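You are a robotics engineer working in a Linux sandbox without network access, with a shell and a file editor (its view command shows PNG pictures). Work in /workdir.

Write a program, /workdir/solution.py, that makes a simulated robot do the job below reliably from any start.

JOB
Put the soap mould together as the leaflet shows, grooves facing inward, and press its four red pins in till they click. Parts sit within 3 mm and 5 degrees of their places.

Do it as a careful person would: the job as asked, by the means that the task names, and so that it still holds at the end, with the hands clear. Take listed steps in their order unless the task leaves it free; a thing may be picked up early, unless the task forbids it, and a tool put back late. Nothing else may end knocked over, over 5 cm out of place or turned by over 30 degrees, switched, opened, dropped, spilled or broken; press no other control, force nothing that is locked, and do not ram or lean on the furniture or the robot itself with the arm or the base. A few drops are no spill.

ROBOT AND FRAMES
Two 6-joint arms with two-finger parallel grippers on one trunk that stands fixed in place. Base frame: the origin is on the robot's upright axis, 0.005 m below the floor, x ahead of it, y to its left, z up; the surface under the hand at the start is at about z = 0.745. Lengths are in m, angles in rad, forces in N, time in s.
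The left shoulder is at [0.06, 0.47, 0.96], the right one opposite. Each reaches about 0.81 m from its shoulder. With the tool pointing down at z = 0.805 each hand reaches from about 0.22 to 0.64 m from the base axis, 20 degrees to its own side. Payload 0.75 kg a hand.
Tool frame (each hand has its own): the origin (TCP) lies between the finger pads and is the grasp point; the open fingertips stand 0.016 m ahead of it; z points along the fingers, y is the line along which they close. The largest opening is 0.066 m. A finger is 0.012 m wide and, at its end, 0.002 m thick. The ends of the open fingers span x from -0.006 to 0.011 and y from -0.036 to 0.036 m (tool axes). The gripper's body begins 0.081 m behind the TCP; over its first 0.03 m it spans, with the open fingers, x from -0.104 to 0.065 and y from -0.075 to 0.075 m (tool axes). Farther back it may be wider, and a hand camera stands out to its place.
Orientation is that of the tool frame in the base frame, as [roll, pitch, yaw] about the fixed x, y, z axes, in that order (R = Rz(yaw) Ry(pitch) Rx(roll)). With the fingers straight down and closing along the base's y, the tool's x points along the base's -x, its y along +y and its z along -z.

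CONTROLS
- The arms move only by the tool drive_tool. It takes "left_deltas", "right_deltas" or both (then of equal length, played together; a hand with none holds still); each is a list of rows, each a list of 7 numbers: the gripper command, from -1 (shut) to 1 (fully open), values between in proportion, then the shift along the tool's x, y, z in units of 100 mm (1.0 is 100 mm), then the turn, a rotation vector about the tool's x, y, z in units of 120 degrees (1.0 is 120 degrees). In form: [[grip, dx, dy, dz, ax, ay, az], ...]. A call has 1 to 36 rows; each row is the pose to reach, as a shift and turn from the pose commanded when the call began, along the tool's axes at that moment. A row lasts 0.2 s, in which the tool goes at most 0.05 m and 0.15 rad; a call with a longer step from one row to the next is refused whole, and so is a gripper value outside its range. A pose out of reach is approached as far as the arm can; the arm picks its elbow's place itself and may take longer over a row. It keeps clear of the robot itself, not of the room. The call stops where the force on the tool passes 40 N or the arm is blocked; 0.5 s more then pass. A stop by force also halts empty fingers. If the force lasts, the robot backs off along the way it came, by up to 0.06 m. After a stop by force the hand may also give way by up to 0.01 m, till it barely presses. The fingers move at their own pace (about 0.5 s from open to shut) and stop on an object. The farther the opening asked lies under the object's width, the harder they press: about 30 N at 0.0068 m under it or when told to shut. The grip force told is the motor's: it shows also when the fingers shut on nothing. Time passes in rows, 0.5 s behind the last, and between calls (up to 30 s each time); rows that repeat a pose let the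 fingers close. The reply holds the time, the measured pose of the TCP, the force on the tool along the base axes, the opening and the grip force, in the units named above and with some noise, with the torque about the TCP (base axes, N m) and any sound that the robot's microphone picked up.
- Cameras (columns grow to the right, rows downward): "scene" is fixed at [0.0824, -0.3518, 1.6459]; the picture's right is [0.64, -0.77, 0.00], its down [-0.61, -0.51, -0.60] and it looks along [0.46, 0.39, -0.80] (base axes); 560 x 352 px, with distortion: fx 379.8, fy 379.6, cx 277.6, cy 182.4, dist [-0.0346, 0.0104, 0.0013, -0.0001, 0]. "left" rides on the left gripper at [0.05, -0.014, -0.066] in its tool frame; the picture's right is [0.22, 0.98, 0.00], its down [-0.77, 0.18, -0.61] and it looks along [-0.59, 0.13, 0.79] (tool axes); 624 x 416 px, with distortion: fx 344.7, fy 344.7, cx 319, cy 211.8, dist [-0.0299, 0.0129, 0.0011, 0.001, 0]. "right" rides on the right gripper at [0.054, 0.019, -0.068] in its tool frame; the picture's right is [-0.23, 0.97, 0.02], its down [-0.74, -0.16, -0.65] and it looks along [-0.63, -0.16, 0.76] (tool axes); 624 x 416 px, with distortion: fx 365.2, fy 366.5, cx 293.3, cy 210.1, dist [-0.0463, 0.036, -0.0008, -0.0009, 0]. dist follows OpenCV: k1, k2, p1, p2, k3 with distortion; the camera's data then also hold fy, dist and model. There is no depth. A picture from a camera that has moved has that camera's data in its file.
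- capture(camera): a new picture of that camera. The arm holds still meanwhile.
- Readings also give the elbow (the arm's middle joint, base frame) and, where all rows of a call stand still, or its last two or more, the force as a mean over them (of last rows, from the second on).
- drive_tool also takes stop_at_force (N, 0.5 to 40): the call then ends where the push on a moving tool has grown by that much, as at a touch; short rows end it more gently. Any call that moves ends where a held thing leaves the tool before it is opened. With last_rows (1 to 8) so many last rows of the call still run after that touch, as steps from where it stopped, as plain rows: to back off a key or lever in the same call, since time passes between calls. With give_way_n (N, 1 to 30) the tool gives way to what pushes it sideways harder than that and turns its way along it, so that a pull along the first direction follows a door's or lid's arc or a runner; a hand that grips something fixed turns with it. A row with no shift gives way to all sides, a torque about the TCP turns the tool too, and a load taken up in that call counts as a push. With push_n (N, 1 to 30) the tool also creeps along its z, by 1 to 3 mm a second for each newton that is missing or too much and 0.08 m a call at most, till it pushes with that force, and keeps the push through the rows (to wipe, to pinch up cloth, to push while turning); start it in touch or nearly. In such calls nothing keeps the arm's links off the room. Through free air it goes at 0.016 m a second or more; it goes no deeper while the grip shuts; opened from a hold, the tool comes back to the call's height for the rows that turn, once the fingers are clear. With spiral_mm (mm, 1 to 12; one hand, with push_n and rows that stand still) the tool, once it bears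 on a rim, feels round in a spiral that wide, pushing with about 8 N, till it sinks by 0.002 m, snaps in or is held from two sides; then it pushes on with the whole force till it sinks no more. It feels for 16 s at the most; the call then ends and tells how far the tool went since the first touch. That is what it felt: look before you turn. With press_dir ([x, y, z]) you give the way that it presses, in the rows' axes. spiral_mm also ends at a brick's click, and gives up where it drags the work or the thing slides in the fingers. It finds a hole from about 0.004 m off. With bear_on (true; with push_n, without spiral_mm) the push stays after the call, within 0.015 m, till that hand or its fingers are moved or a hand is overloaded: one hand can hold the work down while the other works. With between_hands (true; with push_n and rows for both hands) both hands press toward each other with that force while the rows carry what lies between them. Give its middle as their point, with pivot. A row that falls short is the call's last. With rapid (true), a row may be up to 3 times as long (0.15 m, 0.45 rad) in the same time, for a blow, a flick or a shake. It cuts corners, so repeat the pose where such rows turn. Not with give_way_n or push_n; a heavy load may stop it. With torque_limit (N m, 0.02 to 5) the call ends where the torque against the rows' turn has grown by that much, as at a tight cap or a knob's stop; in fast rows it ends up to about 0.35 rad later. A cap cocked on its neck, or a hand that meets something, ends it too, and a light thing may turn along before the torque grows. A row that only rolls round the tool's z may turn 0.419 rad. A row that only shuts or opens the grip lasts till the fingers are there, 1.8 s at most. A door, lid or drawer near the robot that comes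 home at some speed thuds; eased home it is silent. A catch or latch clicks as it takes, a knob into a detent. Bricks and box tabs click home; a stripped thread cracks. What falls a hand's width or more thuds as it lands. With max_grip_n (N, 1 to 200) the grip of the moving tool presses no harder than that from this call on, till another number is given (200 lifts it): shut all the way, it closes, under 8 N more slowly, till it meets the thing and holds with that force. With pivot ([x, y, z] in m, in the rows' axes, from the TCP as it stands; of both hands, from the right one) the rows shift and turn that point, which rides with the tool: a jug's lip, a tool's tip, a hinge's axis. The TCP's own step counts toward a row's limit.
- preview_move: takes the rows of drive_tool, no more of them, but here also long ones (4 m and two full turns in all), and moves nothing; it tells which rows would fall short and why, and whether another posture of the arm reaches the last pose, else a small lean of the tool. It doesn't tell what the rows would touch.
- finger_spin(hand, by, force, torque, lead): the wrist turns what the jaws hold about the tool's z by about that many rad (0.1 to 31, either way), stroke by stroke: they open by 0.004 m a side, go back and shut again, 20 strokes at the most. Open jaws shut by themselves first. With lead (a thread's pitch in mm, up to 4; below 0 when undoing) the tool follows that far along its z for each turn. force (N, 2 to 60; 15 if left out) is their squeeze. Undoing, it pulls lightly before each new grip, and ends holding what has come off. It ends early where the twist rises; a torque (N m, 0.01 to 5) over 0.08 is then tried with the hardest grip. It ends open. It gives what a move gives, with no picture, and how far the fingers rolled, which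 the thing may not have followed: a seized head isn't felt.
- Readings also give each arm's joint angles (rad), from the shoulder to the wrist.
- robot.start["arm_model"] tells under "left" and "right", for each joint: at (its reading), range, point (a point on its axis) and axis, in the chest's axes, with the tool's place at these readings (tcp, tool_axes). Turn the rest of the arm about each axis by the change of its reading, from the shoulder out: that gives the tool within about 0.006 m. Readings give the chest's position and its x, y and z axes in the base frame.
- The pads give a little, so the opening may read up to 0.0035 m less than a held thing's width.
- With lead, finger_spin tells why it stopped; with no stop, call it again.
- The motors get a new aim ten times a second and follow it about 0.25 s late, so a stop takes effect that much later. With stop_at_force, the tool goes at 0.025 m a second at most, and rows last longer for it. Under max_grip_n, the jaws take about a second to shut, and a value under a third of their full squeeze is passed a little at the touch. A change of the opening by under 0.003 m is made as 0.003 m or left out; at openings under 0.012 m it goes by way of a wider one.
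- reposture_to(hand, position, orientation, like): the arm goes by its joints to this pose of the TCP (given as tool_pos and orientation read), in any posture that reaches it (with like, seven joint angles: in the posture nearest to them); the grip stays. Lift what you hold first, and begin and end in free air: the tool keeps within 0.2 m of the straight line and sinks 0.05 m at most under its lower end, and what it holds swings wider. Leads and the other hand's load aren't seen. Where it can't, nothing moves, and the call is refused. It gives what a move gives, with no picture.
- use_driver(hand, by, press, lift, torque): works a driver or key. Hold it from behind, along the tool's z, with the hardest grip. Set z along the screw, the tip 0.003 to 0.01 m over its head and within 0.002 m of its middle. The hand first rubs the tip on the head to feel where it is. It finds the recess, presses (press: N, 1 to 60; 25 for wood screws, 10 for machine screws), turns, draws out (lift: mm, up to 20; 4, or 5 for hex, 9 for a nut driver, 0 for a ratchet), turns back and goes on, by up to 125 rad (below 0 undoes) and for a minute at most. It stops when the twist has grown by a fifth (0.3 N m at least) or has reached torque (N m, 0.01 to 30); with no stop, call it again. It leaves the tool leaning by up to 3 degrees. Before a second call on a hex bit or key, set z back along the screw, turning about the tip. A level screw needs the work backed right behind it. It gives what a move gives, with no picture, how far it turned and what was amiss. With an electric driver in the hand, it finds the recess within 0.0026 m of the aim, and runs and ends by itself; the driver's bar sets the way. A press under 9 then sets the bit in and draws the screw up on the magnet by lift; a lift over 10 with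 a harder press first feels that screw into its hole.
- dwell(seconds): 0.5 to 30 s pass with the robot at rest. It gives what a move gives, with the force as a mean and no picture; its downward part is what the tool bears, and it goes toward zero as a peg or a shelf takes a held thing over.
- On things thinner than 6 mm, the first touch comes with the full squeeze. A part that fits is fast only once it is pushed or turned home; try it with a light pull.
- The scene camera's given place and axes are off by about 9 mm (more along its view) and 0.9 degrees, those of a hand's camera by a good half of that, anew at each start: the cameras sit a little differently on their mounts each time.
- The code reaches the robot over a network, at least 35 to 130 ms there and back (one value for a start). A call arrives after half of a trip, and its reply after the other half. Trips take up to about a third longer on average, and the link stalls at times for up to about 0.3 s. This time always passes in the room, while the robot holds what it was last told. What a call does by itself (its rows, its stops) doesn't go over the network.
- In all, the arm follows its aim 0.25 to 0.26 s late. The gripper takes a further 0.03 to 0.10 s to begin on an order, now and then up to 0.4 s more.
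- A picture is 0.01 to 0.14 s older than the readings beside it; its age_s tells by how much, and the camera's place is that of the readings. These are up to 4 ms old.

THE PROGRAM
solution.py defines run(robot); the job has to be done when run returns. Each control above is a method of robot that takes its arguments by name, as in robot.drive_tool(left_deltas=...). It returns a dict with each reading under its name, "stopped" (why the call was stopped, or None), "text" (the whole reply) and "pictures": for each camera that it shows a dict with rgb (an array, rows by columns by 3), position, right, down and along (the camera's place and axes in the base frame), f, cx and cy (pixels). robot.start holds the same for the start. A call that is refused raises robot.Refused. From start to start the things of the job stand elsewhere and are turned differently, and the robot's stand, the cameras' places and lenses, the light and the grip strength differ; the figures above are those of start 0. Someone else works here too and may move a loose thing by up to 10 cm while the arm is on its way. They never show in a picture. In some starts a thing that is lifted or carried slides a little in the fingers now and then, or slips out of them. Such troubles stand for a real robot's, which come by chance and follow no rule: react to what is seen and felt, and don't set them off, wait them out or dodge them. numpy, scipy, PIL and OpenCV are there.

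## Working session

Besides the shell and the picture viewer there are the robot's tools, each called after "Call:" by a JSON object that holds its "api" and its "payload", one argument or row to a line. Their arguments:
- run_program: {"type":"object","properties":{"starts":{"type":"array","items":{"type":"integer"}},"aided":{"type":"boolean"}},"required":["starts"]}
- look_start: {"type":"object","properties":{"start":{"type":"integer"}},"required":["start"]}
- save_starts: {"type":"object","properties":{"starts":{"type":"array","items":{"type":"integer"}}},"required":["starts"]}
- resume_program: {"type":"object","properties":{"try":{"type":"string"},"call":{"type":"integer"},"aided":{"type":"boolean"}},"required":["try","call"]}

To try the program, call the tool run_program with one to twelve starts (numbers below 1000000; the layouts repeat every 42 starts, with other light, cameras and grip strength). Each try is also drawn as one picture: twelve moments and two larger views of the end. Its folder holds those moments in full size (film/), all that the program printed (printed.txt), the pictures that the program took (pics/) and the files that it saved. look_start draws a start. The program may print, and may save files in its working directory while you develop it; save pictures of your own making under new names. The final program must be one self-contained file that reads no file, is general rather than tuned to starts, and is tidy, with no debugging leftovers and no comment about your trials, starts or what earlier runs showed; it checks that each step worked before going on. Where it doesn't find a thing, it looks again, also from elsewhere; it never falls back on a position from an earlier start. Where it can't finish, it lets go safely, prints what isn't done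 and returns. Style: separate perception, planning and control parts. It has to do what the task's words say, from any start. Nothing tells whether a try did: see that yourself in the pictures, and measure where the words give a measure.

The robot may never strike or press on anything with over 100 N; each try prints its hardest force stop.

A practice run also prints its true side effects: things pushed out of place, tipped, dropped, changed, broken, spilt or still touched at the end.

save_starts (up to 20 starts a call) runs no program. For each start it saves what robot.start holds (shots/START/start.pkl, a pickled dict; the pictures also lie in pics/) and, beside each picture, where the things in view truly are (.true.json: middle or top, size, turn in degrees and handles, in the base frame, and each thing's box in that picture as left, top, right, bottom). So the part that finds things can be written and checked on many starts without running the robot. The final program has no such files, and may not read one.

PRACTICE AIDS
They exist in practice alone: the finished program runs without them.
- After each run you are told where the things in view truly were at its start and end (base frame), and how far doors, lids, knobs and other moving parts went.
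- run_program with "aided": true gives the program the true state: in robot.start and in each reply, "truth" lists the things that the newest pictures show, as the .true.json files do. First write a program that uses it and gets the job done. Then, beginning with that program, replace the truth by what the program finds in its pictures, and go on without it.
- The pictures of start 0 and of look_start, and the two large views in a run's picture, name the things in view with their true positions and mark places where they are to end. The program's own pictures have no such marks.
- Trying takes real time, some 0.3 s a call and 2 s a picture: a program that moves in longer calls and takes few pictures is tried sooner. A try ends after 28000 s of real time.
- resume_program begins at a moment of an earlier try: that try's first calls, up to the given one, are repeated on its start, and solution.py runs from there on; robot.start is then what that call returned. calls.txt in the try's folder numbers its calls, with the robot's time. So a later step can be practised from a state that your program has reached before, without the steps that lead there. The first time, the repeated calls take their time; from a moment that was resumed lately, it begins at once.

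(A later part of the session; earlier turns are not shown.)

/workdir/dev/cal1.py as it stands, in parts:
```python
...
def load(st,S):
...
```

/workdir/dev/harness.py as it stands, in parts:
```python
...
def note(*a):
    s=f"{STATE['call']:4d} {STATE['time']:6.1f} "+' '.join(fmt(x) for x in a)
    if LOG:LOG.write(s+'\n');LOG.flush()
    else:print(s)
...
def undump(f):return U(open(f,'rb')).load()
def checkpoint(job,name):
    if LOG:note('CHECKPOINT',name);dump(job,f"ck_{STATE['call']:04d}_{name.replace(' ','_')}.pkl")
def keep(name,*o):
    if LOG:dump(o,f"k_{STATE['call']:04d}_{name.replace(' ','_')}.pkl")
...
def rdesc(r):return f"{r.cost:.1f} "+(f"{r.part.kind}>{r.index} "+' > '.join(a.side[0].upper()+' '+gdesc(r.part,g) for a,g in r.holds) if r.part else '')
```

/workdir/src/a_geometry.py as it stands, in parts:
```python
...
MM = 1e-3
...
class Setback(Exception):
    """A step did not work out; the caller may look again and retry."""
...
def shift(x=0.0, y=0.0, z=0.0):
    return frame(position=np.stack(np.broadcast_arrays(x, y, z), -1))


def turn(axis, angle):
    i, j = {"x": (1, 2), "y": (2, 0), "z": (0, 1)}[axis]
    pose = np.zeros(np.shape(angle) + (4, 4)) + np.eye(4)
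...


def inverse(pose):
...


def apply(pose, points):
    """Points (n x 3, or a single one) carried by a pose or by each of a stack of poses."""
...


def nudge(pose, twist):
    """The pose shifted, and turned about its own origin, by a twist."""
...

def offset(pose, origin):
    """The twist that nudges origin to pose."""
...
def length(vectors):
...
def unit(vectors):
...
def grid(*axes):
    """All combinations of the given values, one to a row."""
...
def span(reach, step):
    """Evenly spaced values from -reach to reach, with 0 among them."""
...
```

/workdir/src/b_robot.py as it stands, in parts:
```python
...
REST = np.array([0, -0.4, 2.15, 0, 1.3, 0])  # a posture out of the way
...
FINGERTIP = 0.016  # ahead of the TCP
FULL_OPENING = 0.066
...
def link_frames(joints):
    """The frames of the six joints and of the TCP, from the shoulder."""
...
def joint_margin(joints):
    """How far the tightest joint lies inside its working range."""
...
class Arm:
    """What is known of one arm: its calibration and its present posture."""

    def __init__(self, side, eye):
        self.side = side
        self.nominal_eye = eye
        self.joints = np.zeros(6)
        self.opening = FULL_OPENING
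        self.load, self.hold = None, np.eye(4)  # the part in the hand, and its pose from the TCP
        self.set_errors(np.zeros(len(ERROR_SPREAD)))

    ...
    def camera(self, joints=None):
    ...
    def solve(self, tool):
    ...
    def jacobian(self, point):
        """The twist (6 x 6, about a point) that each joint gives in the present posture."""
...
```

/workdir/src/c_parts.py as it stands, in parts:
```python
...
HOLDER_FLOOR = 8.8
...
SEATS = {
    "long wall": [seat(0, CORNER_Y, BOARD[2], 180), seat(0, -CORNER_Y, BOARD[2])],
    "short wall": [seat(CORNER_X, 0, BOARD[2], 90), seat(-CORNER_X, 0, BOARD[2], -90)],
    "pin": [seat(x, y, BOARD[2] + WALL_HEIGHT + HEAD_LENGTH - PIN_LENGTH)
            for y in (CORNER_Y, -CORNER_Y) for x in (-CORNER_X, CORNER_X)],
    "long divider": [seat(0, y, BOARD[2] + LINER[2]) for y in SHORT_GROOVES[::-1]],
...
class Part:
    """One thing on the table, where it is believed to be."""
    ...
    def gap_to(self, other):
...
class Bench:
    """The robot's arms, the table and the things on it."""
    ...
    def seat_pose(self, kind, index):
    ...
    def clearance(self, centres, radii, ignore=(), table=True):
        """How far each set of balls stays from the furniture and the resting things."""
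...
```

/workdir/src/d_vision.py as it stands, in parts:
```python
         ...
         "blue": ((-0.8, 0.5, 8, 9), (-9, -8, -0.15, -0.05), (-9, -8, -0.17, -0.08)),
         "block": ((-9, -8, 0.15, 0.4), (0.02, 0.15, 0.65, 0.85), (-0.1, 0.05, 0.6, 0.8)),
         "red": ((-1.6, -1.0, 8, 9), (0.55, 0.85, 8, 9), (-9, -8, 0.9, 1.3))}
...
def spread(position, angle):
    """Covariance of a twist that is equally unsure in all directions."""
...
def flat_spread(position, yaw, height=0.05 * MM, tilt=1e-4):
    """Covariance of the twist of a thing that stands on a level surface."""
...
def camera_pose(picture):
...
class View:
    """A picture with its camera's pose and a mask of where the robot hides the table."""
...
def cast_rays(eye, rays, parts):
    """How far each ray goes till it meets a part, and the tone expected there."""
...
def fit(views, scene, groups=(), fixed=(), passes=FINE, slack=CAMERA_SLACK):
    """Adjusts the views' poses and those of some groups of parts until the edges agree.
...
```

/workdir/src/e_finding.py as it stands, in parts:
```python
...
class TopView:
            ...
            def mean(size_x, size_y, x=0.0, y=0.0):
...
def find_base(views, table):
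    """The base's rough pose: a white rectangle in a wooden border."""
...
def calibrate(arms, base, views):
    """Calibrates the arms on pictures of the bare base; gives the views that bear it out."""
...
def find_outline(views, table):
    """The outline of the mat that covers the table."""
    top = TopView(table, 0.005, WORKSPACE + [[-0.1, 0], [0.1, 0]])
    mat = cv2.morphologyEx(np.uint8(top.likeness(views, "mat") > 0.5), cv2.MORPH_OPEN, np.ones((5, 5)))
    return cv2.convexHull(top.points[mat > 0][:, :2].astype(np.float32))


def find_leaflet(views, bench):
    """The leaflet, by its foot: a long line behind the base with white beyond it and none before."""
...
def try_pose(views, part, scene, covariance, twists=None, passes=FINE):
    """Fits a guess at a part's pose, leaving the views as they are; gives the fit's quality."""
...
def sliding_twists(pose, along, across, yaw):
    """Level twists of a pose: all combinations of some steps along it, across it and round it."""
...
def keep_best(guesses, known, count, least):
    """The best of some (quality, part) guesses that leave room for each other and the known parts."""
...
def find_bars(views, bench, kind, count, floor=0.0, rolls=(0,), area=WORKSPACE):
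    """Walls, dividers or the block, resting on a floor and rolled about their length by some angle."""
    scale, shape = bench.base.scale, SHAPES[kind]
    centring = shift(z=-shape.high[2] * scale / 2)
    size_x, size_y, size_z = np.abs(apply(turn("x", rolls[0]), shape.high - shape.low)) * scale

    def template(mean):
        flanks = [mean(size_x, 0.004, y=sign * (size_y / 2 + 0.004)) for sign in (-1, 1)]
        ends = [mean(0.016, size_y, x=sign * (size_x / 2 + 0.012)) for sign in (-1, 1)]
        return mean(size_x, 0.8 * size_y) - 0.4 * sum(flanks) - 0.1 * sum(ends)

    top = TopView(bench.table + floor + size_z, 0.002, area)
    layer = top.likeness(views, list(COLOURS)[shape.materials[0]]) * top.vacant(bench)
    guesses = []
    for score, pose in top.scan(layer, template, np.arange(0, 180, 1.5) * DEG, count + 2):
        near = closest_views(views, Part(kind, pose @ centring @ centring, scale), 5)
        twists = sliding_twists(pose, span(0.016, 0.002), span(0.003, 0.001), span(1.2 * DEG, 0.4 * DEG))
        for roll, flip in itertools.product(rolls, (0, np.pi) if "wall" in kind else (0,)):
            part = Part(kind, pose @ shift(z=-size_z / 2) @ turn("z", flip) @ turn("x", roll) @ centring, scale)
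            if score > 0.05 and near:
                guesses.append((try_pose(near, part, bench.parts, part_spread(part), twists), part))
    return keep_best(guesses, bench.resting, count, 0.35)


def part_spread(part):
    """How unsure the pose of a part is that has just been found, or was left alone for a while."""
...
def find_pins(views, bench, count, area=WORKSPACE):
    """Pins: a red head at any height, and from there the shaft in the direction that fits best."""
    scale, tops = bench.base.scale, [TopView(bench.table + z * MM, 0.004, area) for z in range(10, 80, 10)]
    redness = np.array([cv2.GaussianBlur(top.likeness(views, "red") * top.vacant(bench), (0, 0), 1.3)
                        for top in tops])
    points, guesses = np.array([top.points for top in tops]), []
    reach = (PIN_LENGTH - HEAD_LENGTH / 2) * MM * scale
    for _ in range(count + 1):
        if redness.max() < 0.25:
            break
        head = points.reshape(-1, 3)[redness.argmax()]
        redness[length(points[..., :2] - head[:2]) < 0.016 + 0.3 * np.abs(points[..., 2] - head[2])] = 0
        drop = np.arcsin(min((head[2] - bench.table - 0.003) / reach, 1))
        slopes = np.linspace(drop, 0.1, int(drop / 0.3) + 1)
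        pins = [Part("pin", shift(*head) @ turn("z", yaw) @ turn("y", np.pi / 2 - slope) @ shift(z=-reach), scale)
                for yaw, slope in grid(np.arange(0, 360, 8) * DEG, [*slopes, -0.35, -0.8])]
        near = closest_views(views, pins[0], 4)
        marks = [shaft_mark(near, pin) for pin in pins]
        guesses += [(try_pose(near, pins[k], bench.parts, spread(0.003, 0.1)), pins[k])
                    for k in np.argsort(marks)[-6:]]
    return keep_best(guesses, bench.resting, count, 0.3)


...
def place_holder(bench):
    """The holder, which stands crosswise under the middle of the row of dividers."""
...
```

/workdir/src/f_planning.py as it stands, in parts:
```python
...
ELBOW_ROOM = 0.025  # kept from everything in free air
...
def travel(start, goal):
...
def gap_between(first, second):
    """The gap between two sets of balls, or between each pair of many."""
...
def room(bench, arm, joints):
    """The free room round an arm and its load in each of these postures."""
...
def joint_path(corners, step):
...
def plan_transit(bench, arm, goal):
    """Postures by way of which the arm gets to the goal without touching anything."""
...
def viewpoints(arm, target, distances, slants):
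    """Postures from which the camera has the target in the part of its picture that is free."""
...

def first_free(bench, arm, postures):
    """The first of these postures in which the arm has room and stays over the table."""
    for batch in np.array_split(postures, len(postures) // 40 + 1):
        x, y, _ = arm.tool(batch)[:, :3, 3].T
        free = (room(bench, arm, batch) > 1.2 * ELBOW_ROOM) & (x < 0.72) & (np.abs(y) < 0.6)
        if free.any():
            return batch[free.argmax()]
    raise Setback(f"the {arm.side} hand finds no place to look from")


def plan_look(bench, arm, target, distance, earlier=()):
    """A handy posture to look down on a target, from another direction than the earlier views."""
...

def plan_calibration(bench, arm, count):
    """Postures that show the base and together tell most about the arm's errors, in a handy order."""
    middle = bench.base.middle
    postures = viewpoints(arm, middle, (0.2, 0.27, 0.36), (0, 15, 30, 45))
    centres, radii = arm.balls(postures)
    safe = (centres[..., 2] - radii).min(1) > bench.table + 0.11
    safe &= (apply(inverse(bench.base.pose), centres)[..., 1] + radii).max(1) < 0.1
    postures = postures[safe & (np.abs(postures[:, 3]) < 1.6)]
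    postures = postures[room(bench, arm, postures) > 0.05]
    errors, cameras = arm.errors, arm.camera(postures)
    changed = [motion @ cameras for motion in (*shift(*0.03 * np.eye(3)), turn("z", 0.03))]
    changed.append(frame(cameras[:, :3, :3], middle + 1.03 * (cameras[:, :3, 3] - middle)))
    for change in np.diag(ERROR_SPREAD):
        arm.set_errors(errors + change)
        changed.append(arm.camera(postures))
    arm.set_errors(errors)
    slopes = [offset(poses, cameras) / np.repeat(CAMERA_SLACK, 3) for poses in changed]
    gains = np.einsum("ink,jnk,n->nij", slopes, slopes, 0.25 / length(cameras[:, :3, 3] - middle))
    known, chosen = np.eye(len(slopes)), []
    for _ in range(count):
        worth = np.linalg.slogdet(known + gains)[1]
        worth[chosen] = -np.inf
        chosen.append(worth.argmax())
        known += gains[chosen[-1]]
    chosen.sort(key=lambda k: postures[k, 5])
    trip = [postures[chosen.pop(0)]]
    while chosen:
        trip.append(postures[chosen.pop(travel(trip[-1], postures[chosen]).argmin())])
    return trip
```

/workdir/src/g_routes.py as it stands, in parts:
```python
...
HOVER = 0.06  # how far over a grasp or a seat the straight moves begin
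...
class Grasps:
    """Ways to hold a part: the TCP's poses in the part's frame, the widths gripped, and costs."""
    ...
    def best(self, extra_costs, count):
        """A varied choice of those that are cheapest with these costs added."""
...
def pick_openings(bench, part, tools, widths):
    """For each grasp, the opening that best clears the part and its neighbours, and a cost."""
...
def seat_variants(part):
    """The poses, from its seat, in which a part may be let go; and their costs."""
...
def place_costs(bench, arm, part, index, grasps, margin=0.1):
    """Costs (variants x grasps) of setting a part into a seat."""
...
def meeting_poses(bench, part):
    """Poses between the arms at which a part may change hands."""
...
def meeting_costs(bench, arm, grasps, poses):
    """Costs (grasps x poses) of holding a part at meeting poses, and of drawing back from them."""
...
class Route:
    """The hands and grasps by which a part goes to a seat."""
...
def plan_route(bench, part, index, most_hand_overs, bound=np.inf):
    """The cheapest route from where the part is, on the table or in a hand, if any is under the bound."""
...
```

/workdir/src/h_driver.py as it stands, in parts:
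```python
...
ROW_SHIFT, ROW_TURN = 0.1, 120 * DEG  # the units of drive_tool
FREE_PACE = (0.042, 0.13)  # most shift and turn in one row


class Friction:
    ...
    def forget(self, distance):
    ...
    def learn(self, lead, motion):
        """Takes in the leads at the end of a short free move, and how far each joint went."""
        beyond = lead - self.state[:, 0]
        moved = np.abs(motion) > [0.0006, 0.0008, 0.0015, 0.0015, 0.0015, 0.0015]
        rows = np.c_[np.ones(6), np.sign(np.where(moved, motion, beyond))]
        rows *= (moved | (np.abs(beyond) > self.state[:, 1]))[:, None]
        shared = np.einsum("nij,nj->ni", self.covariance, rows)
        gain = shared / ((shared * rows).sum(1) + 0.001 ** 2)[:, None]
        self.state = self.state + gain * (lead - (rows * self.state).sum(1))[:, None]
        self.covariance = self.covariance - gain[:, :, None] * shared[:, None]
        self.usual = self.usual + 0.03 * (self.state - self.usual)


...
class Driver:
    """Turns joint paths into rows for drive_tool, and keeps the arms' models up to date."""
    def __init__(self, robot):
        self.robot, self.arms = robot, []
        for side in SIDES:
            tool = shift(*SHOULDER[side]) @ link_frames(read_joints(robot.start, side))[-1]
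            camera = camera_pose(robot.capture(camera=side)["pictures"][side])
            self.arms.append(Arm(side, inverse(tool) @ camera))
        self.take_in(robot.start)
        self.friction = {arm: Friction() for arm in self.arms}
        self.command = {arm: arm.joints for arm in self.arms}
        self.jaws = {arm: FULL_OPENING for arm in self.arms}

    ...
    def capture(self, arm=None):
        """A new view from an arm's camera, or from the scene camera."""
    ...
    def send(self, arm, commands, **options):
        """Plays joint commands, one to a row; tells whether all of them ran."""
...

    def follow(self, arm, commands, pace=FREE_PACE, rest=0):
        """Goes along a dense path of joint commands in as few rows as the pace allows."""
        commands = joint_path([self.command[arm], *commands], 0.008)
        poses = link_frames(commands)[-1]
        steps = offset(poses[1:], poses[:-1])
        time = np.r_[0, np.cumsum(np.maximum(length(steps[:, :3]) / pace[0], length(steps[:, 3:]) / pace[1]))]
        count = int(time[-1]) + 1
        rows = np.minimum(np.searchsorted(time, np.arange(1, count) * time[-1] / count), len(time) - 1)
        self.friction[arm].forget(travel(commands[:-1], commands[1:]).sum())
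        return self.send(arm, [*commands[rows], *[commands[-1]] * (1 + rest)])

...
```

```bash
cd /workdir
python - <<'E'
p='/workdir/src/h_driver.py';s=open(p).read()
old=s[s.index("    def follow(self"):]
new='''    def rows(self, arm, commands, pace):
        """Thins a path of joint commands out to as few rows as the pace allows."""
        commands = joint_path(commands, 0.008)
        poses = link_frames(commands)[-1]
        steps = offset(poses[1:], poses[:-1])
        time = np.r_[0, np.cumsum(np.maximum(length(steps[:, :3]) / pace[0], length(steps[:, 3:]) / pace[1]))]
        count = int(time[-1]) + 1
        self.friction[arm].forget(travel(commands[:-1], commands[1:]).sum())
        return [*commands[np.searchsorted(time, np.arange(1, count) * time[-1] / count)], commands[-1]]

    def transit(self, arm, way):
        pace = LOADED_PACE if arm.load else FREE_PACE
        rows = self.rows(arm, [self.command[arm], *way[1:] + self.friction[arm].lead(0)], pace)
        if not self.send(arm, rows + rows[-1:]):
            raise Setback(f"the {arm.side} arm was stopped on its way")

    def glide(self, arm, goal, pace=SLOW_PACE, free=True, **options):
        """Takes the tool along a straight line, leading each joint by what its friction asks."""
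        start, friction = arm.joints, self.friction[arm]
        twist = offset(goal, arm.tool())
        count = int(max(length(twist[:3]) / 0.002, length(twist[3:]) / 0.01)) + 2
        path = arm.solve(nudge(arm.tool(), np.linspace(0, twist, count)[1:]))
        if joint_margin(path).min() < -0.08:
            raise Setback(f"the {arm.side} arm cannot reach that far")
        commands, reached = [self.command[arm]], start
        for joints in path:
            moving = np.abs(joints - reached) > JOINT_GRAIN
            commands.append(np.where(moving, joints + friction.lead(np.sign(joints - reached)), commands[-1]))
            reached = np.where(moving, joints, reached)
        rows = self.rows(arm, commands[:2], FREE_PACE) + (self.rows(arm, commands[1:], pace) if count > 2 else [])
        done = self.send(arm, rows, **options)
        if done and free:
            friction.learn(self.command[arm] - arm.joints, arm.joints - start)
        return done

    def trim(self, arm, points, misses, weights):
        """Makes up small misses of points that ride with the tool, by those joints that do it best.

        Each joint that is moved, and more so one that is reversed, adds an error of its own.
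        """
        start, friction = arm.joints, self.friction[arm]
        slopes = np.vstack([weight @ arm.jacobian(point)[:3] for point, weight in zip(points, weights)])
        wanted = np.concatenate([weight @ miss for miss, weight in zip(misses, weights)])
        lead, options = self.command[arm] - start, []
        for used in grid(*[(0, 1)] * 6):
            columns = slopes * used
            change = np.linalg.solve(columns.T @ columns + np.eye(6) / 0.1 ** 2, columns.T @ wanted)
            scatter = JOINT_GRAIN ** 2 + 1.5e-4 * np.abs(friction.lead(np.sign(change)) - lead)
            options.append((np.sum((columns @ change - wanted) ** 2) + (columns ** 2 @ scatter).sum(), change))
        change = min(options, key=lambda option: option[0])[1]
        at_ease = np.clip(lead, friction.lead(-EASE), friction.lead(EASE))
        command = start + np.where(change != 0, change + friction.lead(np.sign(change)), at_ease)
        self.send(arm, self.rows(arm, [self.command[arm], command], FREE_PACE))
        note("   trim", change * 1e3, (arm.joints - start) * 1e3, (self.command[arm] - arm.joints) * 1e3)  #DBG
        friction.learn(self.command[arm] - arm.joints, arm.joints - start)

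    def settle(self, arm, goal, tolerance, tries=4):
        """Trims the fingertips to a pose, within tolerances along the tool's axes."""
        marks = [[0, 0, FINGERTIP], [0.05, 0, 0], [-0.05, 0, 0], [0, 0, -0.05]]
        weights = np.multiply.outer([1, 0.4, 0.4, 0.3], goal[:3, :3].T / np.reshape(tolerance, (-1, 1)))
        for _ in range(tries):
            points = apply(arm.tool(), marks)
            misses = apply(goal, marks) - points
            note("  settle", misses[0] @ goal[:3, :3] / MM)  #DBG
            if np.abs(weights @ misses[..., None]).max() < 1:
                return
            self.trim(arm, points, misses, weights)

    def set_jaws(self, arm, opening, rows=2):
        self.jaws[arm] = opening
        self.send(arm, [self.command[arm]] * rows)
'''
s=s.replace(old,new)
s=s.replace('''FREE_PACE = (0.042, 0.13)  # most shift and turn in one row
''','''FREE_PACE, LOADED_PACE, SLOW_PACE = (0.042, 0.13), (0.036, 0.12), (0.012, 0.06)  # most in one row
JOINT_GRAIN = np.array([0.6, 0.8, 1.2, 1.5, 1.5, 1.5]) * 1e-3  # the least motion that shows
EASE = np.array([0.6, 0.85, 0.4, 0, 0, 0])  # the share of its friction that an idle joint may bear
''')
s=s.replace("np.abs(motion) > [0.0006, 0.0008, 0.0015, 0.0015, 0.0015, 0.0015]","np.abs(motion) > JOINT_GRAIN")
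s=s.replace('''            camera = camera_pose(robot.capture(camera=side)["pictures"][side])
            self.arms.append(Arm(side, inverse(tool) @ camera))''','''            picture = robot.capture(camera=side)["pictures"][side]
            self.arms.append(Arm(side, inverse(tool) @ camera_pose(picture), picture))''')
open(p,'w').write(s)
p='/workdir/src/b_robot.py';s=open(p).read()
s=s.replace('''    def __init__(self, side, eye):
        self.side = side
        self.nominal_eye = eye
''','''    def __init__(self, side, eye, picture):
        self.side, self.nominal_eye = side, eye
        self.picture = picture  # any one from its camera, for the lens's data
''')
open(p,'w').write(s)

p='/workdir/src/f_planning.py';s=open(p).read()
s=s.replace('''def first_free(bench, arm, postures):
    """The first of these postures in which the arm has room and stays over the table."""
    for batch in np.array_split(postures, len(postures) // 40 + 1):
        x, y, _ = arm.tool(batch)[:, :3, 3].T
        free = (room(bench, arm, batch) > 1.2 * ELBOW_ROOM) & (x < 0.72) & (np.abs(y) < 0.6)
''','''def first_free(bench, arm, postures, others=()):
    """The first of these postures that has room, also when the other arm takes some other postures."""
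    for batch in np.array_split(postures, len(postures) // 40 + 1):
        x, y, _ = arm.tool(batch)[:, :3, 3].T
        free = (room(bench, arm, batch) > 1.2 * ELBOW_ROOM) & (x < 0.72) & (np.abs(y) < 0.6)
        for other in others:
            free &= gap_between(arm.balls(batch), bench.other(arm).balls(other, loaded=True)) > ELBOW_ROOM
''')
s=s.replace('''def plan_calibration(''','''def plan_watch(bench, arm, marks, others):
    """A posture from which to measure best how some points on the other hand's load lie in the level.

    The other arm will take the given postures; the marks are where they lie in the first of them.
    """
    middle, lens = marks.mean(0), View(arm.picture, [arm], arm)
    postures = viewpoints(arm, middle, (0.15, 0.19, 0.24, 0.3, 0.38), (15, 30, 42, 54, 64, 73))
    cameras = arm.camera(postures)
    local, rays = apply(inverse(cameras), marks), cameras[:, None, :3, 3] - marks
    pixels, directions = lens.pixels(local), unit(rays)
    shows = np.all([lens.shows(pixels + step) for step in grid((-12, 12), (-12, 12))], 0) & (local[..., 2] > 0.03)
    for centre, radius in zip(*bench.other(arm).balls(others[0])):
        along = np.clip((directions * (centre - marks)).sum(-1), 0, length(rays))
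        shows &= length(marks + along[..., None] * directions - centre) > radius
    for k, mark in enumerate(marks):
        shows[:, k] &= cast_rays(mark, directions[:, k], bench.resting)[0] > length(rays[:, k])
    sharpness = shows * (0.002 * length(rays)) ** -2
    sighting = (np.eye(3) - directions[..., None] * directions[..., None, :]) * sharpness[..., None, None]
    levers = np.array([np.c_[np.eye(3), np.cross(mark - middle, np.eye(3))] for mark in marks])
    information = (levers.swapaxes(1, 2) @ sighting @ levers).sum(1)
    covariance = np.linalg.inv(information + np.linalg.inv(flat_spread(0.002, 0.02, 0.6 * MM, 0.02)))
    variance = np.einsum("mai,nij,maj->nm", levers[:, :2], covariance, levers[:, :2], optimize=True)
    cost = np.sqrt(variance.max(1)) / MM + 0.025 * travel(arm.joints, postures) + 0.3 * (1 - shows.mean(1))
    posture = first_free(bench, arm, postures[np.argsort(cost)], others)
    k = np.argmin(length(postures - posture)); note(" watch", cost[k], shows[k] * 1, rays[k].mean(0) / MM)  #DBG
    return posture


def plan_calibration(''')
open(p,'w').write(s)

p='/workdir/src/e_finding.py';s=open(p).read()
s=s.replace('''    return cv2.convexHull(top.points[mat > 0][:, :2].astype(np.float32))''','''    patches = cv2.connectedComponents(cv2.dilate(mat, np.ones((7, 7))))[1] * mat
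    large = np.bincount(patches.ravel())[patches] > 1500
    return cv2.convexHull(top.points[(mat > 0) & large][:, :2].astype(np.float32))''')
old=s[s.index("        for roll, flip in itertools.product(rolls"):s.index("    return keep_best(guesses, bench.resting, count, 0.35)")]
new='''        for slide in (0, -0.03, 0.03) if score > 0.15 and near else ():
            parts = [Part(kind, pose @ shift(slide, 0, -size_z / 2) @ turn("z", flip) @ turn("x", roll) @ centring, scale)
                     for roll in rolls for flip in ((0, np.pi) if "wall" in kind else (0,))]
            qualities = [try_pose(near, part, bench.parts, part_spread(part), twists) for part in parts]
            guesses += zip(qualities, parts)
            if max(qualities) > 0.6:
                break
'''
s=s.replace(old,new)
s=s.replace("[*slopes, -0.35, -0.8])]","slopes)]").replace("np.argsort(marks)[-6:]","np.argsort(marks)[-3:]")
open(p,'w').write(s)
p='/workdir/src/d_vision.py';s=open(p).read()
s=s.replace('"block": ((-9, -8, 0.15, 0.4), (0.02, 0.15, 0.65, 0.85)','"block": ((-9, -8, 0.3, 0.6), (0.0, 0.1, 0.65, 0.85)')
open(p,'w').write(s)

p='/workdir/src/g_routes.py';s=open(p).read()
s+='''

def plan_meeting(bench, giver, grasp):
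    """The pose at which the giver is to hold its load out for the other hand to take it by a grasp."""
    taker, poses = bench.other(giver), meeting_poses(bench, giver.load)
    held = Grasps(inverse(giver.hold)[None], None, None)
    costs = meeting_costs(bench, giver, held, poses)[0] + meeting_costs(bench, taker, grasp[None], poses)[0]
    giving, taking = giver.solve(poses @ held.poses), taker.solve(poses @ grasp.poses)
    costs += 0.15 * (travel(giver.joints, giving) + travel(taker.joints, taking)) + 0.5 * (1 - poses[:, 2, 2])
    for k in np.argsort(costs)[:np.isfinite(costs).sum()]:
        balls = giver.balls(giving[k]), taker.balls(taking[k], grasp.widths + 0.014)
        free = min(bench.clearance(*giver.balls(giving[k], loaded=True)), bench.clearance(*balls[1]))
        if gap_between(*balls) > 0.004 and free > ELBOW_ROOM:
            return poses[k]
    raise Setback("the hands find no place to meet")
'''
open(p,'w').write(s)
E
cat > src/i_skills.py <<'E'
# ==================================================================================================
# Control: looking, picking, handing over and setting in
# ==================================================================================================

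def hold_basis(arm):
    """Turns twists about the fingertips, along the tool's axes, into twists of the load."""
    tool = arm.tool()
    axes, lever = tool[:3, :3], arm.load.pose[:3, 3] - apply(tool, [0, 0, 0.01])
    return np.block([[axes, np.cross(axes.T, lever).T], [np.zeros((3, 3)), axes]])


def hold_spread(arm, looseness):
    """How unsure the load's pose is: mostly along the pads, and a little by the arm's readings."""
    basis = hold_basis(arm) * looseness * [0.003, 0.0005, 0.003, 0.02, 0.06, 0.012]
    return basis @ basis.T + spread(0.3 * MM, 0.0015)


class Skills:
    def __init__(self, driver, bench):
        self.driver, self.bench = driver, bench

    def go(self, arm, posture):
        """Takes an arm to a posture through free air, sending the other one to rest if need be."""
        other = self.bench.other(arm)
        if not other.load and gap_between(arm.balls(posture, loaded=True), other.balls()) < ELBOW_ROOM:
            self.driver.transit(other, plan_transit(self.bench, other, REST))
        try:
            way = plan_transit(self.bench, arm, posture)
        except Setback:
            if other.load:
                raise
            self.driver.transit(other, plan_transit(self.bench, other, REST))
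            way = plan_transit(self.bench, arm, posture)
        self.driver.transit(arm, way)

    def look(self, arm, target, distance, earlier=()):
        self.go(arm, plan_look(self.bench, arm, target, distance, earlier))
        return self.driver.capture(arm)

    def relocate(self, part, views):
        """Fits a resting part and its neighbours anew; tells whether it is still about where it was."""
        bench, before = self.bench, part.pose
        twists = sliding_twists(before, span(0.006, 0.001), span(0.005, 0.001), span(0.02, 0.005))
        quality = try_pose(views, part, bench.parts, part_spread(part), twists)
        note(" relocate", part.kind, quality, offset(part.pose, before) * 1e3)  #DBG
        keep("relocate", views, part, bench.parts)  #DBG
        if quality < 0.3:
            part.pose = before
            return False
        for other in bench.resting:
            if other is not part and other not in bench.mould and part.gap_to(other) < 0.04:
                before = other.pose
                if try_pose(views, other, bench.parts, part_spread(other)) < 0.3:
                    other.pose = before
        return True

    def measure_hold(self, arm, views, looseness=1.0):
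        """Finds how the load lies in the hand; gives the quality of the fit."""
        part, before = arm.load, arm.hold
        slides = grid(span(0.006, 0.001), [0], span(0.006, 0.001), [0], span(0.08, 0.01), [0])
        quality = try_pose(views, part, self.bench.parts, hold_spread(arm, looseness), slides @ hold_basis(arm).T)
        if quality > 0.3:
            arm.hold = inverse(arm.tool()) @ part.pose
        part.pose = arm.tool() @ arm.hold
        note(" hold", quality, offset(arm.hold @ inverse(before), np.eye(4)) * 1e3, arm.opening / MM)  #DBG
        keep("hold", views, part, self.bench.parts)  #DBG
        return quality

    def grip(self, arm, part, width):
        self.driver.set_jaws(arm, 0, rows=4)
        note(" grip", arm.opening / MM, width / MM, self.driver.reading[f"{arm.side}_gripper_force"])  #DBG
        if not -0.0055 < arm.opening - width < 0.003:
            self.driver.set_jaws(arm, width + 0.012)
            return False
        arm.load, arm.hold = part, inverse(arm.tool()) @ part.pose
        return True

    def pick(self, arm, part, grasp):
        driver, bench = self.driver, self.bench
        driver.jaws[arm] = FULL_OPENING
        self.go(arm, arm.solve(shift(z=HOVER) @ part.pose @ grasp.poses))
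        if not self.relocate(part, [driver.capture(arm)]):
            raise Setback(f"the {part.kind} is not where it was")
        goal = part.pose @ grasp.poses
        driver.jaws[arm] = pick_openings(bench, part, goal[None], grasp.widths[None])[0][0]
        over = shift(z=0.022 if part.kind == "pin" else 0.03) @ goal
        driver.glide(arm, over)
        driver.settle(arm, over, [0.003, 0.001, 0.003])
        driver.glide(arm, goal)
        driver.settle(arm, goal, [0.0015, 0.001, 0.0015], tries=2)
        held = self.grip(arm, part, grasp.widths)
        driver.glide(arm, shift(z=HOVER + 0.01) @ arm.tool(), free=False)
        if not held:
            raise Setback(f"the {arm.side} hand missed the {part.kind}")
        self.measure_hold(arm, [driver.capture(arm)])

    def hand_over(self, giver, grasp):
        driver, bench = self.driver, self.bench
        taker, part = bench.other(giver), giver.load
        driver.jaws[taker] = FULL_OPENING
        self.go(giver, giver.solve(plan_meeting(bench, giver, grasp) @ inverse(giver.hold)))
        self.go(taker, taker.solve(part.pose @ grasp.poses @ shift(z=-HOVER)))
        self.measure_hold(giver, [driver.capture(taker), driver.capture(giver)])
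        goal = part.pose @ grasp.poses
        driver.jaws[taker] = grasp.widths + 0.014
        driver.glide(taker, goal @ shift(z=-0.03))
        driver.settle(taker, goal @ shift(z=-0.03), [0.003, 0.002, 0.004])
        driver.glide(taker, goal)
        driver.settle(taker, goal, [0.0015, 0.0008, 0.0015])
        if not self.grip(taker, part, grasp.widths):
            driver.glide(taker, taker.tool() @ shift(z=-HOVER))
            raise Setback(f"the {taker.side} hand missed the {part.kind}")
        giver.load = None
        driver.set_jaws(giver, giver.opening + 0.018)
        driver.glide(giver, giver.tool() @ shift(z=-HOVER), LOADED_PACE)
        driver.set_jaws(giver, FULL_OPENING, rows=1)
        self.measure_hold(taker, [driver.capture(taker), driver.capture(giver)])

    def watch(self, arm, looseness):
        """Measures the load against the mould with both hands' cameras."""
        bench, part = self.bench, arm.load
        views = [self.driver.capture(each) for each in bench.arms]
        before, base_before = part.pose, bench.base.pose  #DBG
        groups = [([part], hold_spread(arm, looseness)), (bench.mould, flat_spread(0.4 * MM, 0.002))]
        result = fit(views, bench.parts, groups)
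        arm.hold = inverse(arm.tool()) @ part.pose
        note("  watch", result.quality(part), result.quality(*bench.mould), offset(part.pose, before) * 1e3, offset(bench.base.pose, base_before)[[0, 1, 5]] * 1e3)  #DBG
        keep("watch", views, part, bench.parts)  #DBG
        return views

    def align(self, arm, goal_of, marks, tolerance, tries=8):
        """Trims the load till its marks are where a goal puts them, within tolerances along its axes."""
        for attempt in range(tries):
            self.watch(arm, 0.15)
            goal, points = goal_of(), apply(arm.load.pose, marks)
            misses = apply(goal, marks) - points
            weights = goal[:3, :3].T / tolerance[..., None]
            note("  align", misses @ goal[:3, :3] / MM)  #DBG
            if np.abs(weights @ misses[..., None]).max() < 1 + 0.08 * attempt:
                return True
            self.driver.trim(arm, points, misses, weights)
        return False

    def set_in(self, arm, index):
        driver, bench = self.driver, self.bench
        part, watcher = arm.load, bench.other(arm)
        held = Grasps(inverse(arm.hold)[None], np.array([arm.opening + 0.002]), None)
        variant = seat_variants(part)[0][place_costs(bench, arm, part, index, held, 0.03).argmin()]

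        def goal(height):
            return shift(z=height) @ bench.seat_pose(part.kind, index) @ variant

        def lower(height, **options):
            driver.glide(arm, goal(height) @ inverse(arm.hold), **options)

        entry = {"long wall": 0.004, "short wall": 0.0215, "pin": 0.052}.get(part.kind, 0.038) * part.scale
        clear = 0.075 if part.kind in ("pin", "short divider", "long divider") else 0.06
        x, _, z = part.size
        if part.kind == "pin":
            marks, tolerance = np.array([[0, 0, 0], [0, 0, z]]), np.array([[0.7, 0.7, 2], [2, 2, 9]]) * MM
            sights = grid([0], [0], (0, 0.01, 0.03, 0.045))
        else:
            marks = np.array([[-x / 2, 0, 0], [x / 2, 0, 0], [0, 0, z]])
            tolerance = np.array([[0.6, 0.5, 2], [0.6, 0.5, 2], [3, 1, 9]]) * MM
            sights = grid((-x / 2, -x / 4, x / 4, x / 2), [0], (0.55 * z, z))
        driver.jaws[watcher] = FULL_OPENING
        postures = [arm.solve(goal(height) @ inverse(arm.hold)) for height in (entry, 0, clear)]
        self.go(arm, postures[-1])
        self.go(watcher, plan_watch(bench, watcher, apply(goal(entry + 0.004), sights), postures))
        self.measure_hold(arm, [driver.capture(watcher), driver.capture(arm)])
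        lower(entry + 0.012)
        self.watch(arm, 0.5)
        lower(entry + 0.003)
        checkpoint(self.job, "over")  #DBG
        self.align(arm, lambda: goal(entry + 0.003), marks, tolerance)
        for height in (entry - 0.004, entry - 0.012, -0.002):
            if height > 0 or height == -0.002:
                lower(height, free=False)
                self.watch(arm, 0.5)
                note(" sunk", height / MM, (apply(part.pose, marks) - apply(goal(0), marks)) @ goal(0)[:3, :3] / MM, np.array(driver.reading[f"{arm.side}_ft_force"]))  #DBG
        arm.load, part.seat = None, index
        driver.set_jaws(arm, arm.opening + 0.016)
        driver.glide(arm, shift(z=HOVER) @ arm.tool(), free=False)
        driver.set_jaws(arm, FULL_OPENING, rows=1)
        views = [driver.capture(each) for each in bench.arms]
        part.pose = bench.seat_pose(part.kind, index)
        rest = [each for each in bench.mould if each is not part]
        result = fit(views, bench.parts, [([part], spread(0.002, 0.015)), (rest, flat_spread(0.4 * MM, 0.002))])
        seat = bench.seat_pose(part.kind, index)
        note("PLACED", part.kind, index, result.quality(part), (apply(part.pose, marks) - apply(seat, marks)) @ seat[:3, :3] / MM)  #DBG
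        keep("placed", views, part, bench.parts)  #DBG
E
cat > src/j_job.py <<'E'
# ==================================================================================================
# The job
# ==================================================================================================

NOMINAL_TABLE = 0.745


class Job:
    def __init__(self, robot):
        self.driver = Driver(robot)
        self.bench = Bench(self.driver.arms, NOMINAL_TABLE)
        self.skills = Skills(self.driver, self.bench)
        self.skills.job = self  #DBG

    def locate_base(self):
        bench, views = self.bench, [self.driver.capture()]
        for arm in bench.arms:
            self.skills.go(arm, REST)
        base = find_base(views + [self.driver.capture()], bench.table)
        for x, y in ((0.46, 0.06), (0.46, -0.06), (0.46, 0.2), (0.46, -0.2), (0.36, 0.01)):
            if base is None:
                arm = bench.arms[y < 0]
                base = find_base([self.skills.look(arm, np.array([x, y, bench.table]), 0.42)], bench.table)
                self.skills.go(arm, REST)
        if base is None:
            raise Setback("the mould's base is not to be seen")
        bench.base = base

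    def calibrate_arms(self):
        bench, views = self.bench, []
        for arm in bench.arms:
            for posture in plan_calibration(bench, arm, 11):
                self.skills.go(arm, posture)
                views.append(self.driver.capture(arm))
            self.skills.go(arm, REST)
        self.cal = calibrate(bench.arms, bench.base, views)
        bench.table = bench.base.pose[2, 3]
        bench.parts = [bench.base, find_leaflet(self.cal + [self.driver.capture()], bench)]

    def take_stock(self):
        bench, views = self.bench, []
        for arm, sign in zip(bench.arms, (1, -1)):
            for x, y in ((0.28, 0.02), (0.34, 0.24), (0.56, 0.22), (0.47, 0.35), (0.6, 0.44), (0.38, 0.46)):
                views.append(self.skills.look(arm, np.array([x, sign * y, bench.table]), 0.35))
        self.survey = views
        bench.outline = find_outline(views, bench.table)
        for kind in ("long wall", "short wall", "long divider", "short divider"):
            bench.parts += find_bars(views, bench, kind, len(SEATS[kind]), HOLDER_FLOOR * MM * ("divider" in kind))
        bench.parts += find_bars(views, bench, "block", 1) + [place_holder(bench)]
        bench.parts += find_pins(views, bench, 4)

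    def install(self, kind, index):
        bench, skills, route = self.bench, self.skills, Route(np.inf)
        for part in bench.parts:
            if part.kind == kind and part.seat is None:
                found = plan_route(bench, part, index, 2, route.cost)
                route = found if found.part else route
        note("ROUTE", harness.rdesc(route))  #DBG
        if not route.part:
            raise Setback(f"no way to put in a {kind}")
        arm, grasp = route.holds[0]
        skills.pick(arm, route.part, grasp)
        for taker, grasp in route.holds[1:]:
            skills.hand_over(arm, grasp)
            arm = taker
        checkpoint(self, "held")  #DBG
        skills.set_in(arm, index)

    def work(self):
        if self.bench.outline is None:
            self.locate_base()
            self.calibrate_arms()
            self.take_stock()
            checkpoint(self, "survey")  #DBG
            self.cal = self.survey = None
        for kind, seats in SEATS.items():
            for index in range(len(seats)):
                if not any(part.kind == kind and part.seat == index for part in self.bench.parts):
                    self.install(kind, index)
                    checkpoint(self, f"{kind}{index}")  #DBG


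def run(robot):
    Job(robot).work()
E
python tools/build.py
```

```text
{}
1878 lines
```

Call:
{"api": "run_program", "payload": {
  "starts": [0,12,7],
  "aided": true
}}

```text
start 0: the program ran to its end; ended at 733 s after 712 calls; force stops 0; side effects: none; picture: runs/012_start0/film.png
truly, at the start (base frame, m): long mould wall middle [0.535, 0.209, 0.766], turned 4.0 degrees; short mould wall middle [0.575, 0.333, 0.766], turned -30.0 degrees; long mould wall middle [0.544, 0.25, 0.766], turned 1.0 degrees; short mould wall middle [0.667, 0.45, 0.766], turned -165.0 degrees; long divider middle [0.552, -0.195, 0.772], turned 165.0 degrees; long divider middle [0.544, -0.223, 0.772], turned 165.0 degrees; short divider middle [0.536, -0.251, 0.772], turned 165.0 degrees; short divider middle [0.529, -0.278, 0.772], turned 165.0 degrees; short divider middle [0.521, -0.306, 0.772], turned 165.0 degrees; short divider middle [0.514, -0.334, 0.772], turned 165.0 degrees; locking pin middle [0.361, 0.232, 0.752], turned -144.0 degrees; locking pin middle [0.392, -0.185, 0.752], turned 157.0 degrees; locking pin middle [0.387, -0.024, 0.752], turned 135.0 degrees; locking pin middle [0.393, -0.276, 0.752], turned -155.0 degrees; pin block middle [0.356, 0.028, 0.761], turned -96.0 degrees; mould base middle [0.535, 0.008, 0.756], turned -92.0 degrees
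truly, at the end (base frame, m): long mould wall middle [0.454, 0.012, 0.783], turned -93.0 degrees; short mould wall middle [0.542, 0.122, 0.783], turned 177.0 degrees; long mould wall middle [0.619, 0.004, 0.783], turned 87.0 degrees; short mould wall middle [0.531, -0.106, 0.783], turned -3.0 degrees; long divider middle [0.512, 0.008, 0.786], turned -93.0 degrees; long divider middle [0.568, 0.011, 0.805], turned -90.0 degrees; short divider middle [0.541, 0.072, 0.828], turned -1.0 degrees; short divider middle [0.533, -0.012, 0.812], turned -39.0 degrees; short divider middle [0.52, -0.313, 0.772], turned 166.0 degrees; short divider middle [0.513, -0.341, 0.772], turned 166.0 degrees; locking pin middle [0.624, 0.118, 0.811], turned 101.0 degrees; locking pin middle [0.459, 0.126, 0.811], turned 91.0 degrees; locking pin middle [0.448, -0.102, 0.794], turned -7.0 degrees; locking pin middle [0.613, -0.11, 0.81], turned -122.0 degrees; divider holder middle [0.531, -0.271, 0.755], turned -104.0 degrees; mould base middle [0.536, 0.008, 0.756], turned -93.0 degrees
Traceback (most recent call last):
  File "/workdir/dev/harness.py", line 58, in main
    else:run(R)
         ~~~^^^
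  File "solution.py", line 1871, in run
    Job(robot).work()
    ~~~~~~~~~~~~~~~^^
  File "solution.py", line 1866, in work
    self.install(kind, index)
    ~~~~~~~~~~~~^^^^^^^^^^^^^
  File "solution.py", line 1849, in install
    skills.pick(arm, route.part, grasp)
    ~~~~~~~~~~~^^^^^^^^^^^^^^^^^^^^^^^^
  File "solution.py", line 1677, in pick
    raise Setback(f"the {part.kind} is not where it was")
<run_path>.Setback: the short divider is not where it was

start 12: the program ran to its end; ended at 466 s after 448 calls; force stops 0; side effects: none; picture: runs/012_start12/film.png
truly, at the start (base frame, m): long mould wall middle [0.5, 0.268, 0.76], turned -6.0 degrees; short mould wall middle [0.569, 0.393, 0.76], turned 166.0 degrees; long mould wall middle [0.501, 0.207, 0.76], turned -1.0 degrees; short mould wall middle [0.58, 0.308, 0.76], turned -12.0 degrees; long divider middle [0.372, -0.251, 0.766], turned 176.0 degrees; long divider middle [0.37, -0.279, 0.766], turned 176.0 degrees; short divider middle [0.368, -0.307, 0.766], turned 176.0 degrees; short divider middle [0.366, -0.335, 0.766], turned 176.0 degrees; short divider middle [0.364, -0.363, 0.766], turned 176.0 degrees; short divider middle [0.362, -0.391, 0.766], turned 176.0 degrees; locking pin middle [0.209, -0.046, 0.747], turned -24.0 degrees; locking pin middle [0.456, 0.16, 0.747], turned 140.0 degrees; locking pin middle [0.252, -0.126, 0.746], turned -113.0 degrees; locking pin middle [0.237, -0.192, 0.747], turned -42.0 degrees; pin block middle [0.269, 0.026, 0.755], turned -95.0 degrees; mould base middle [0.428, -0.024, 0.75], turned -103.0 degrees
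truly, at the end (base frame, m): long mould wall middle [0.505, -0.041, 0.777], turned 77.0 degrees; short mould wall middle [0.452, 0.085, 0.777], turned 168.0 degrees; long mould wall middle [0.349, -0.006, 0.777], turned -103.0 degrees; short mould wall middle [0.402, -0.132, 0.777], turned -13.0 degrees; long divider middle [0.372, -0.251, 0.766], turned 176.0 degrees; long divider middle [0.37, -0.279, 0.766], turned 176.0 degrees; short divider middle [0.368, -0.307, 0.766], turned 176.0 degrees; short divider middle [0.366, -0.335, 0.766], turned 176.0 degrees; short divider middle [0.364, -0.363, 0.766], turned 176.0 degrees; short divider middle [0.362, -0.391, 0.766], turned 176.0 degrees; locking pin middle [0.209, -0.046, 0.747], turned -25.0 degrees; locking pin middle [0.53, 0.067, 0.803], turned 157.0 degrees; locking pin middle [0.374, 0.102, 0.797], turned 52.0 degrees; pin block middle [0.269, 0.026, 0.755], turned -95.0 degrees; mould base middle [0.427, -0.024, 0.75], turned -103.0 degrees; soap mould leaflet middle [0.651, -0.097, 0.878], turned -103.0 degrees
Traceback (most recent call last):
  File "/workdir/dev/harness.py", line 58, in main
    else:run(R)
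         ~~~^^^
  File "solution.py", line 1871, in run
    Job(robot).work()
    ~~~~~~~~~~~~~~~^^
  File "solution.py", line 1866, in work
    self.install(kind, index)
    ~~~~~~~~~~~~^^^^^^^^^^^^^
  File "solution.py", line 1847, in install
    raise Setback(f"no way to put in a {kind}")
<run_path>.Setback: no way to put in a pin

start 7: the program ran to its end; ended at 290 s after 302 calls; force stops 0; side effects: none; picture: runs/012_start7/film.png
truly, at the start (base frame, m): long mould wall middle [0.485, 0.362, 0.77], turned -4.0 degrees; short mould wall middle [0.481, 0.254, 0.77], turned 14.0 degrees; long mould wall middle [0.485, 0.308, 0.77], turned 3.0 degrees; short mould wall middle [0.561, 0.524, 0.77], turned 76.0 degrees; long divider middle [0.536, -0.181, 0.776], turned 143.0 degrees; long divider middle [0.518, -0.205, 0.776], turned 143.0 degrees; short divider middle [0.5, -0.228, 0.776], turned 143.0 degrees; short divider middle [0.482, -0.252, 0.776], turned 143.0 degrees; short divider middle [0.465, -0.275, 0.776], turned 143.0 degrees; short divider middle [0.447, -0.299, 0.776], turned 143.0 degrees; locking pin middle [0.311, 0.294, 0.756], turned -72.0 degrees; locking pin middle [0.313, 0.195, 0.756], turned -162.0 degrees; locking pin middle [0.326, -0.039, 0.756], turned -70.0 degrees; locking pin middle [0.369, -0.183, 0.756], turned -138.0 degrees; pin block middle [0.313, 0.059, 0.765], turned -91.0 degrees; divider holder middle [0.491, -0.24, 0.758], turned -127.0 degrees
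truly, at the end (base frame, m): long mould wall middle [0.562, 0.055, 0.788], turned 89.0 degrees; short mould wall middle [0.475, -0.062, 0.788], turned 0.0 degrees; long mould wall middle [0.385, 0.055, 0.788], turned -87.0 degrees; short mould wall middle [0.461, 0.197, 0.82], turned -174.0 degrees; long divider middle [0.536, -0.181, 0.776], turned 143.0 degrees; long divider middle [0.518, -0.205, 0.776], turned 143.0 degrees; short divider middle [0.5, -0.228, 0.776], turned 143.0 degrees; short divider middle [0.482, -0.252, 0.776], turned 143.0 degrees; short divider middle [0.465, -0.275, 0.776], turned 143.0 degrees; short divider middle [0.447, -0.299, 0.776], turned 143.0 degrees; locking pin middle [0.311, 0.294, 0.756], turned -72.0 degrees; locking pin middle [0.313, 0.195, 0.756], turned -163.0 degrees; locking pin middle [0.326, -0.039, 0.756], turned -70.0 degrees; locking pin middle [0.369, -0.183, 0.756], turned -138.0 degrees; pin block middle [0.313, 0.059, 0.765], turned -91.0 degrees; mould base middle [0.478, 0.056, 0.76], turned -91.0 degrees
Traceback (most recent call last):
  File "/workdir/dev/harness.py", line 58, in main
    else:run(R)
         ~~~^^^
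  File "solution.py", line 1871, in run
    Job(robot).work()
    ~~~~~~~~~~~~~~~^^
  File "solution.py", line 1866, in work
    self.install(kind, index)
    ~~~~~~~~~~~~^^^^^^^^^^^^^
  File "solution.py", line 1849, in install
    skills.pick(arm, route.part, grasp)
    ~~~~~~~~~~~^^^^^^^^^^^^^^^^^^^^^^^^
  File "solution.py", line 1677, in pick
    raise Setback(f"the {part.kind} is not where it was")
<run_path>.Setback: the pin is not where it was
```

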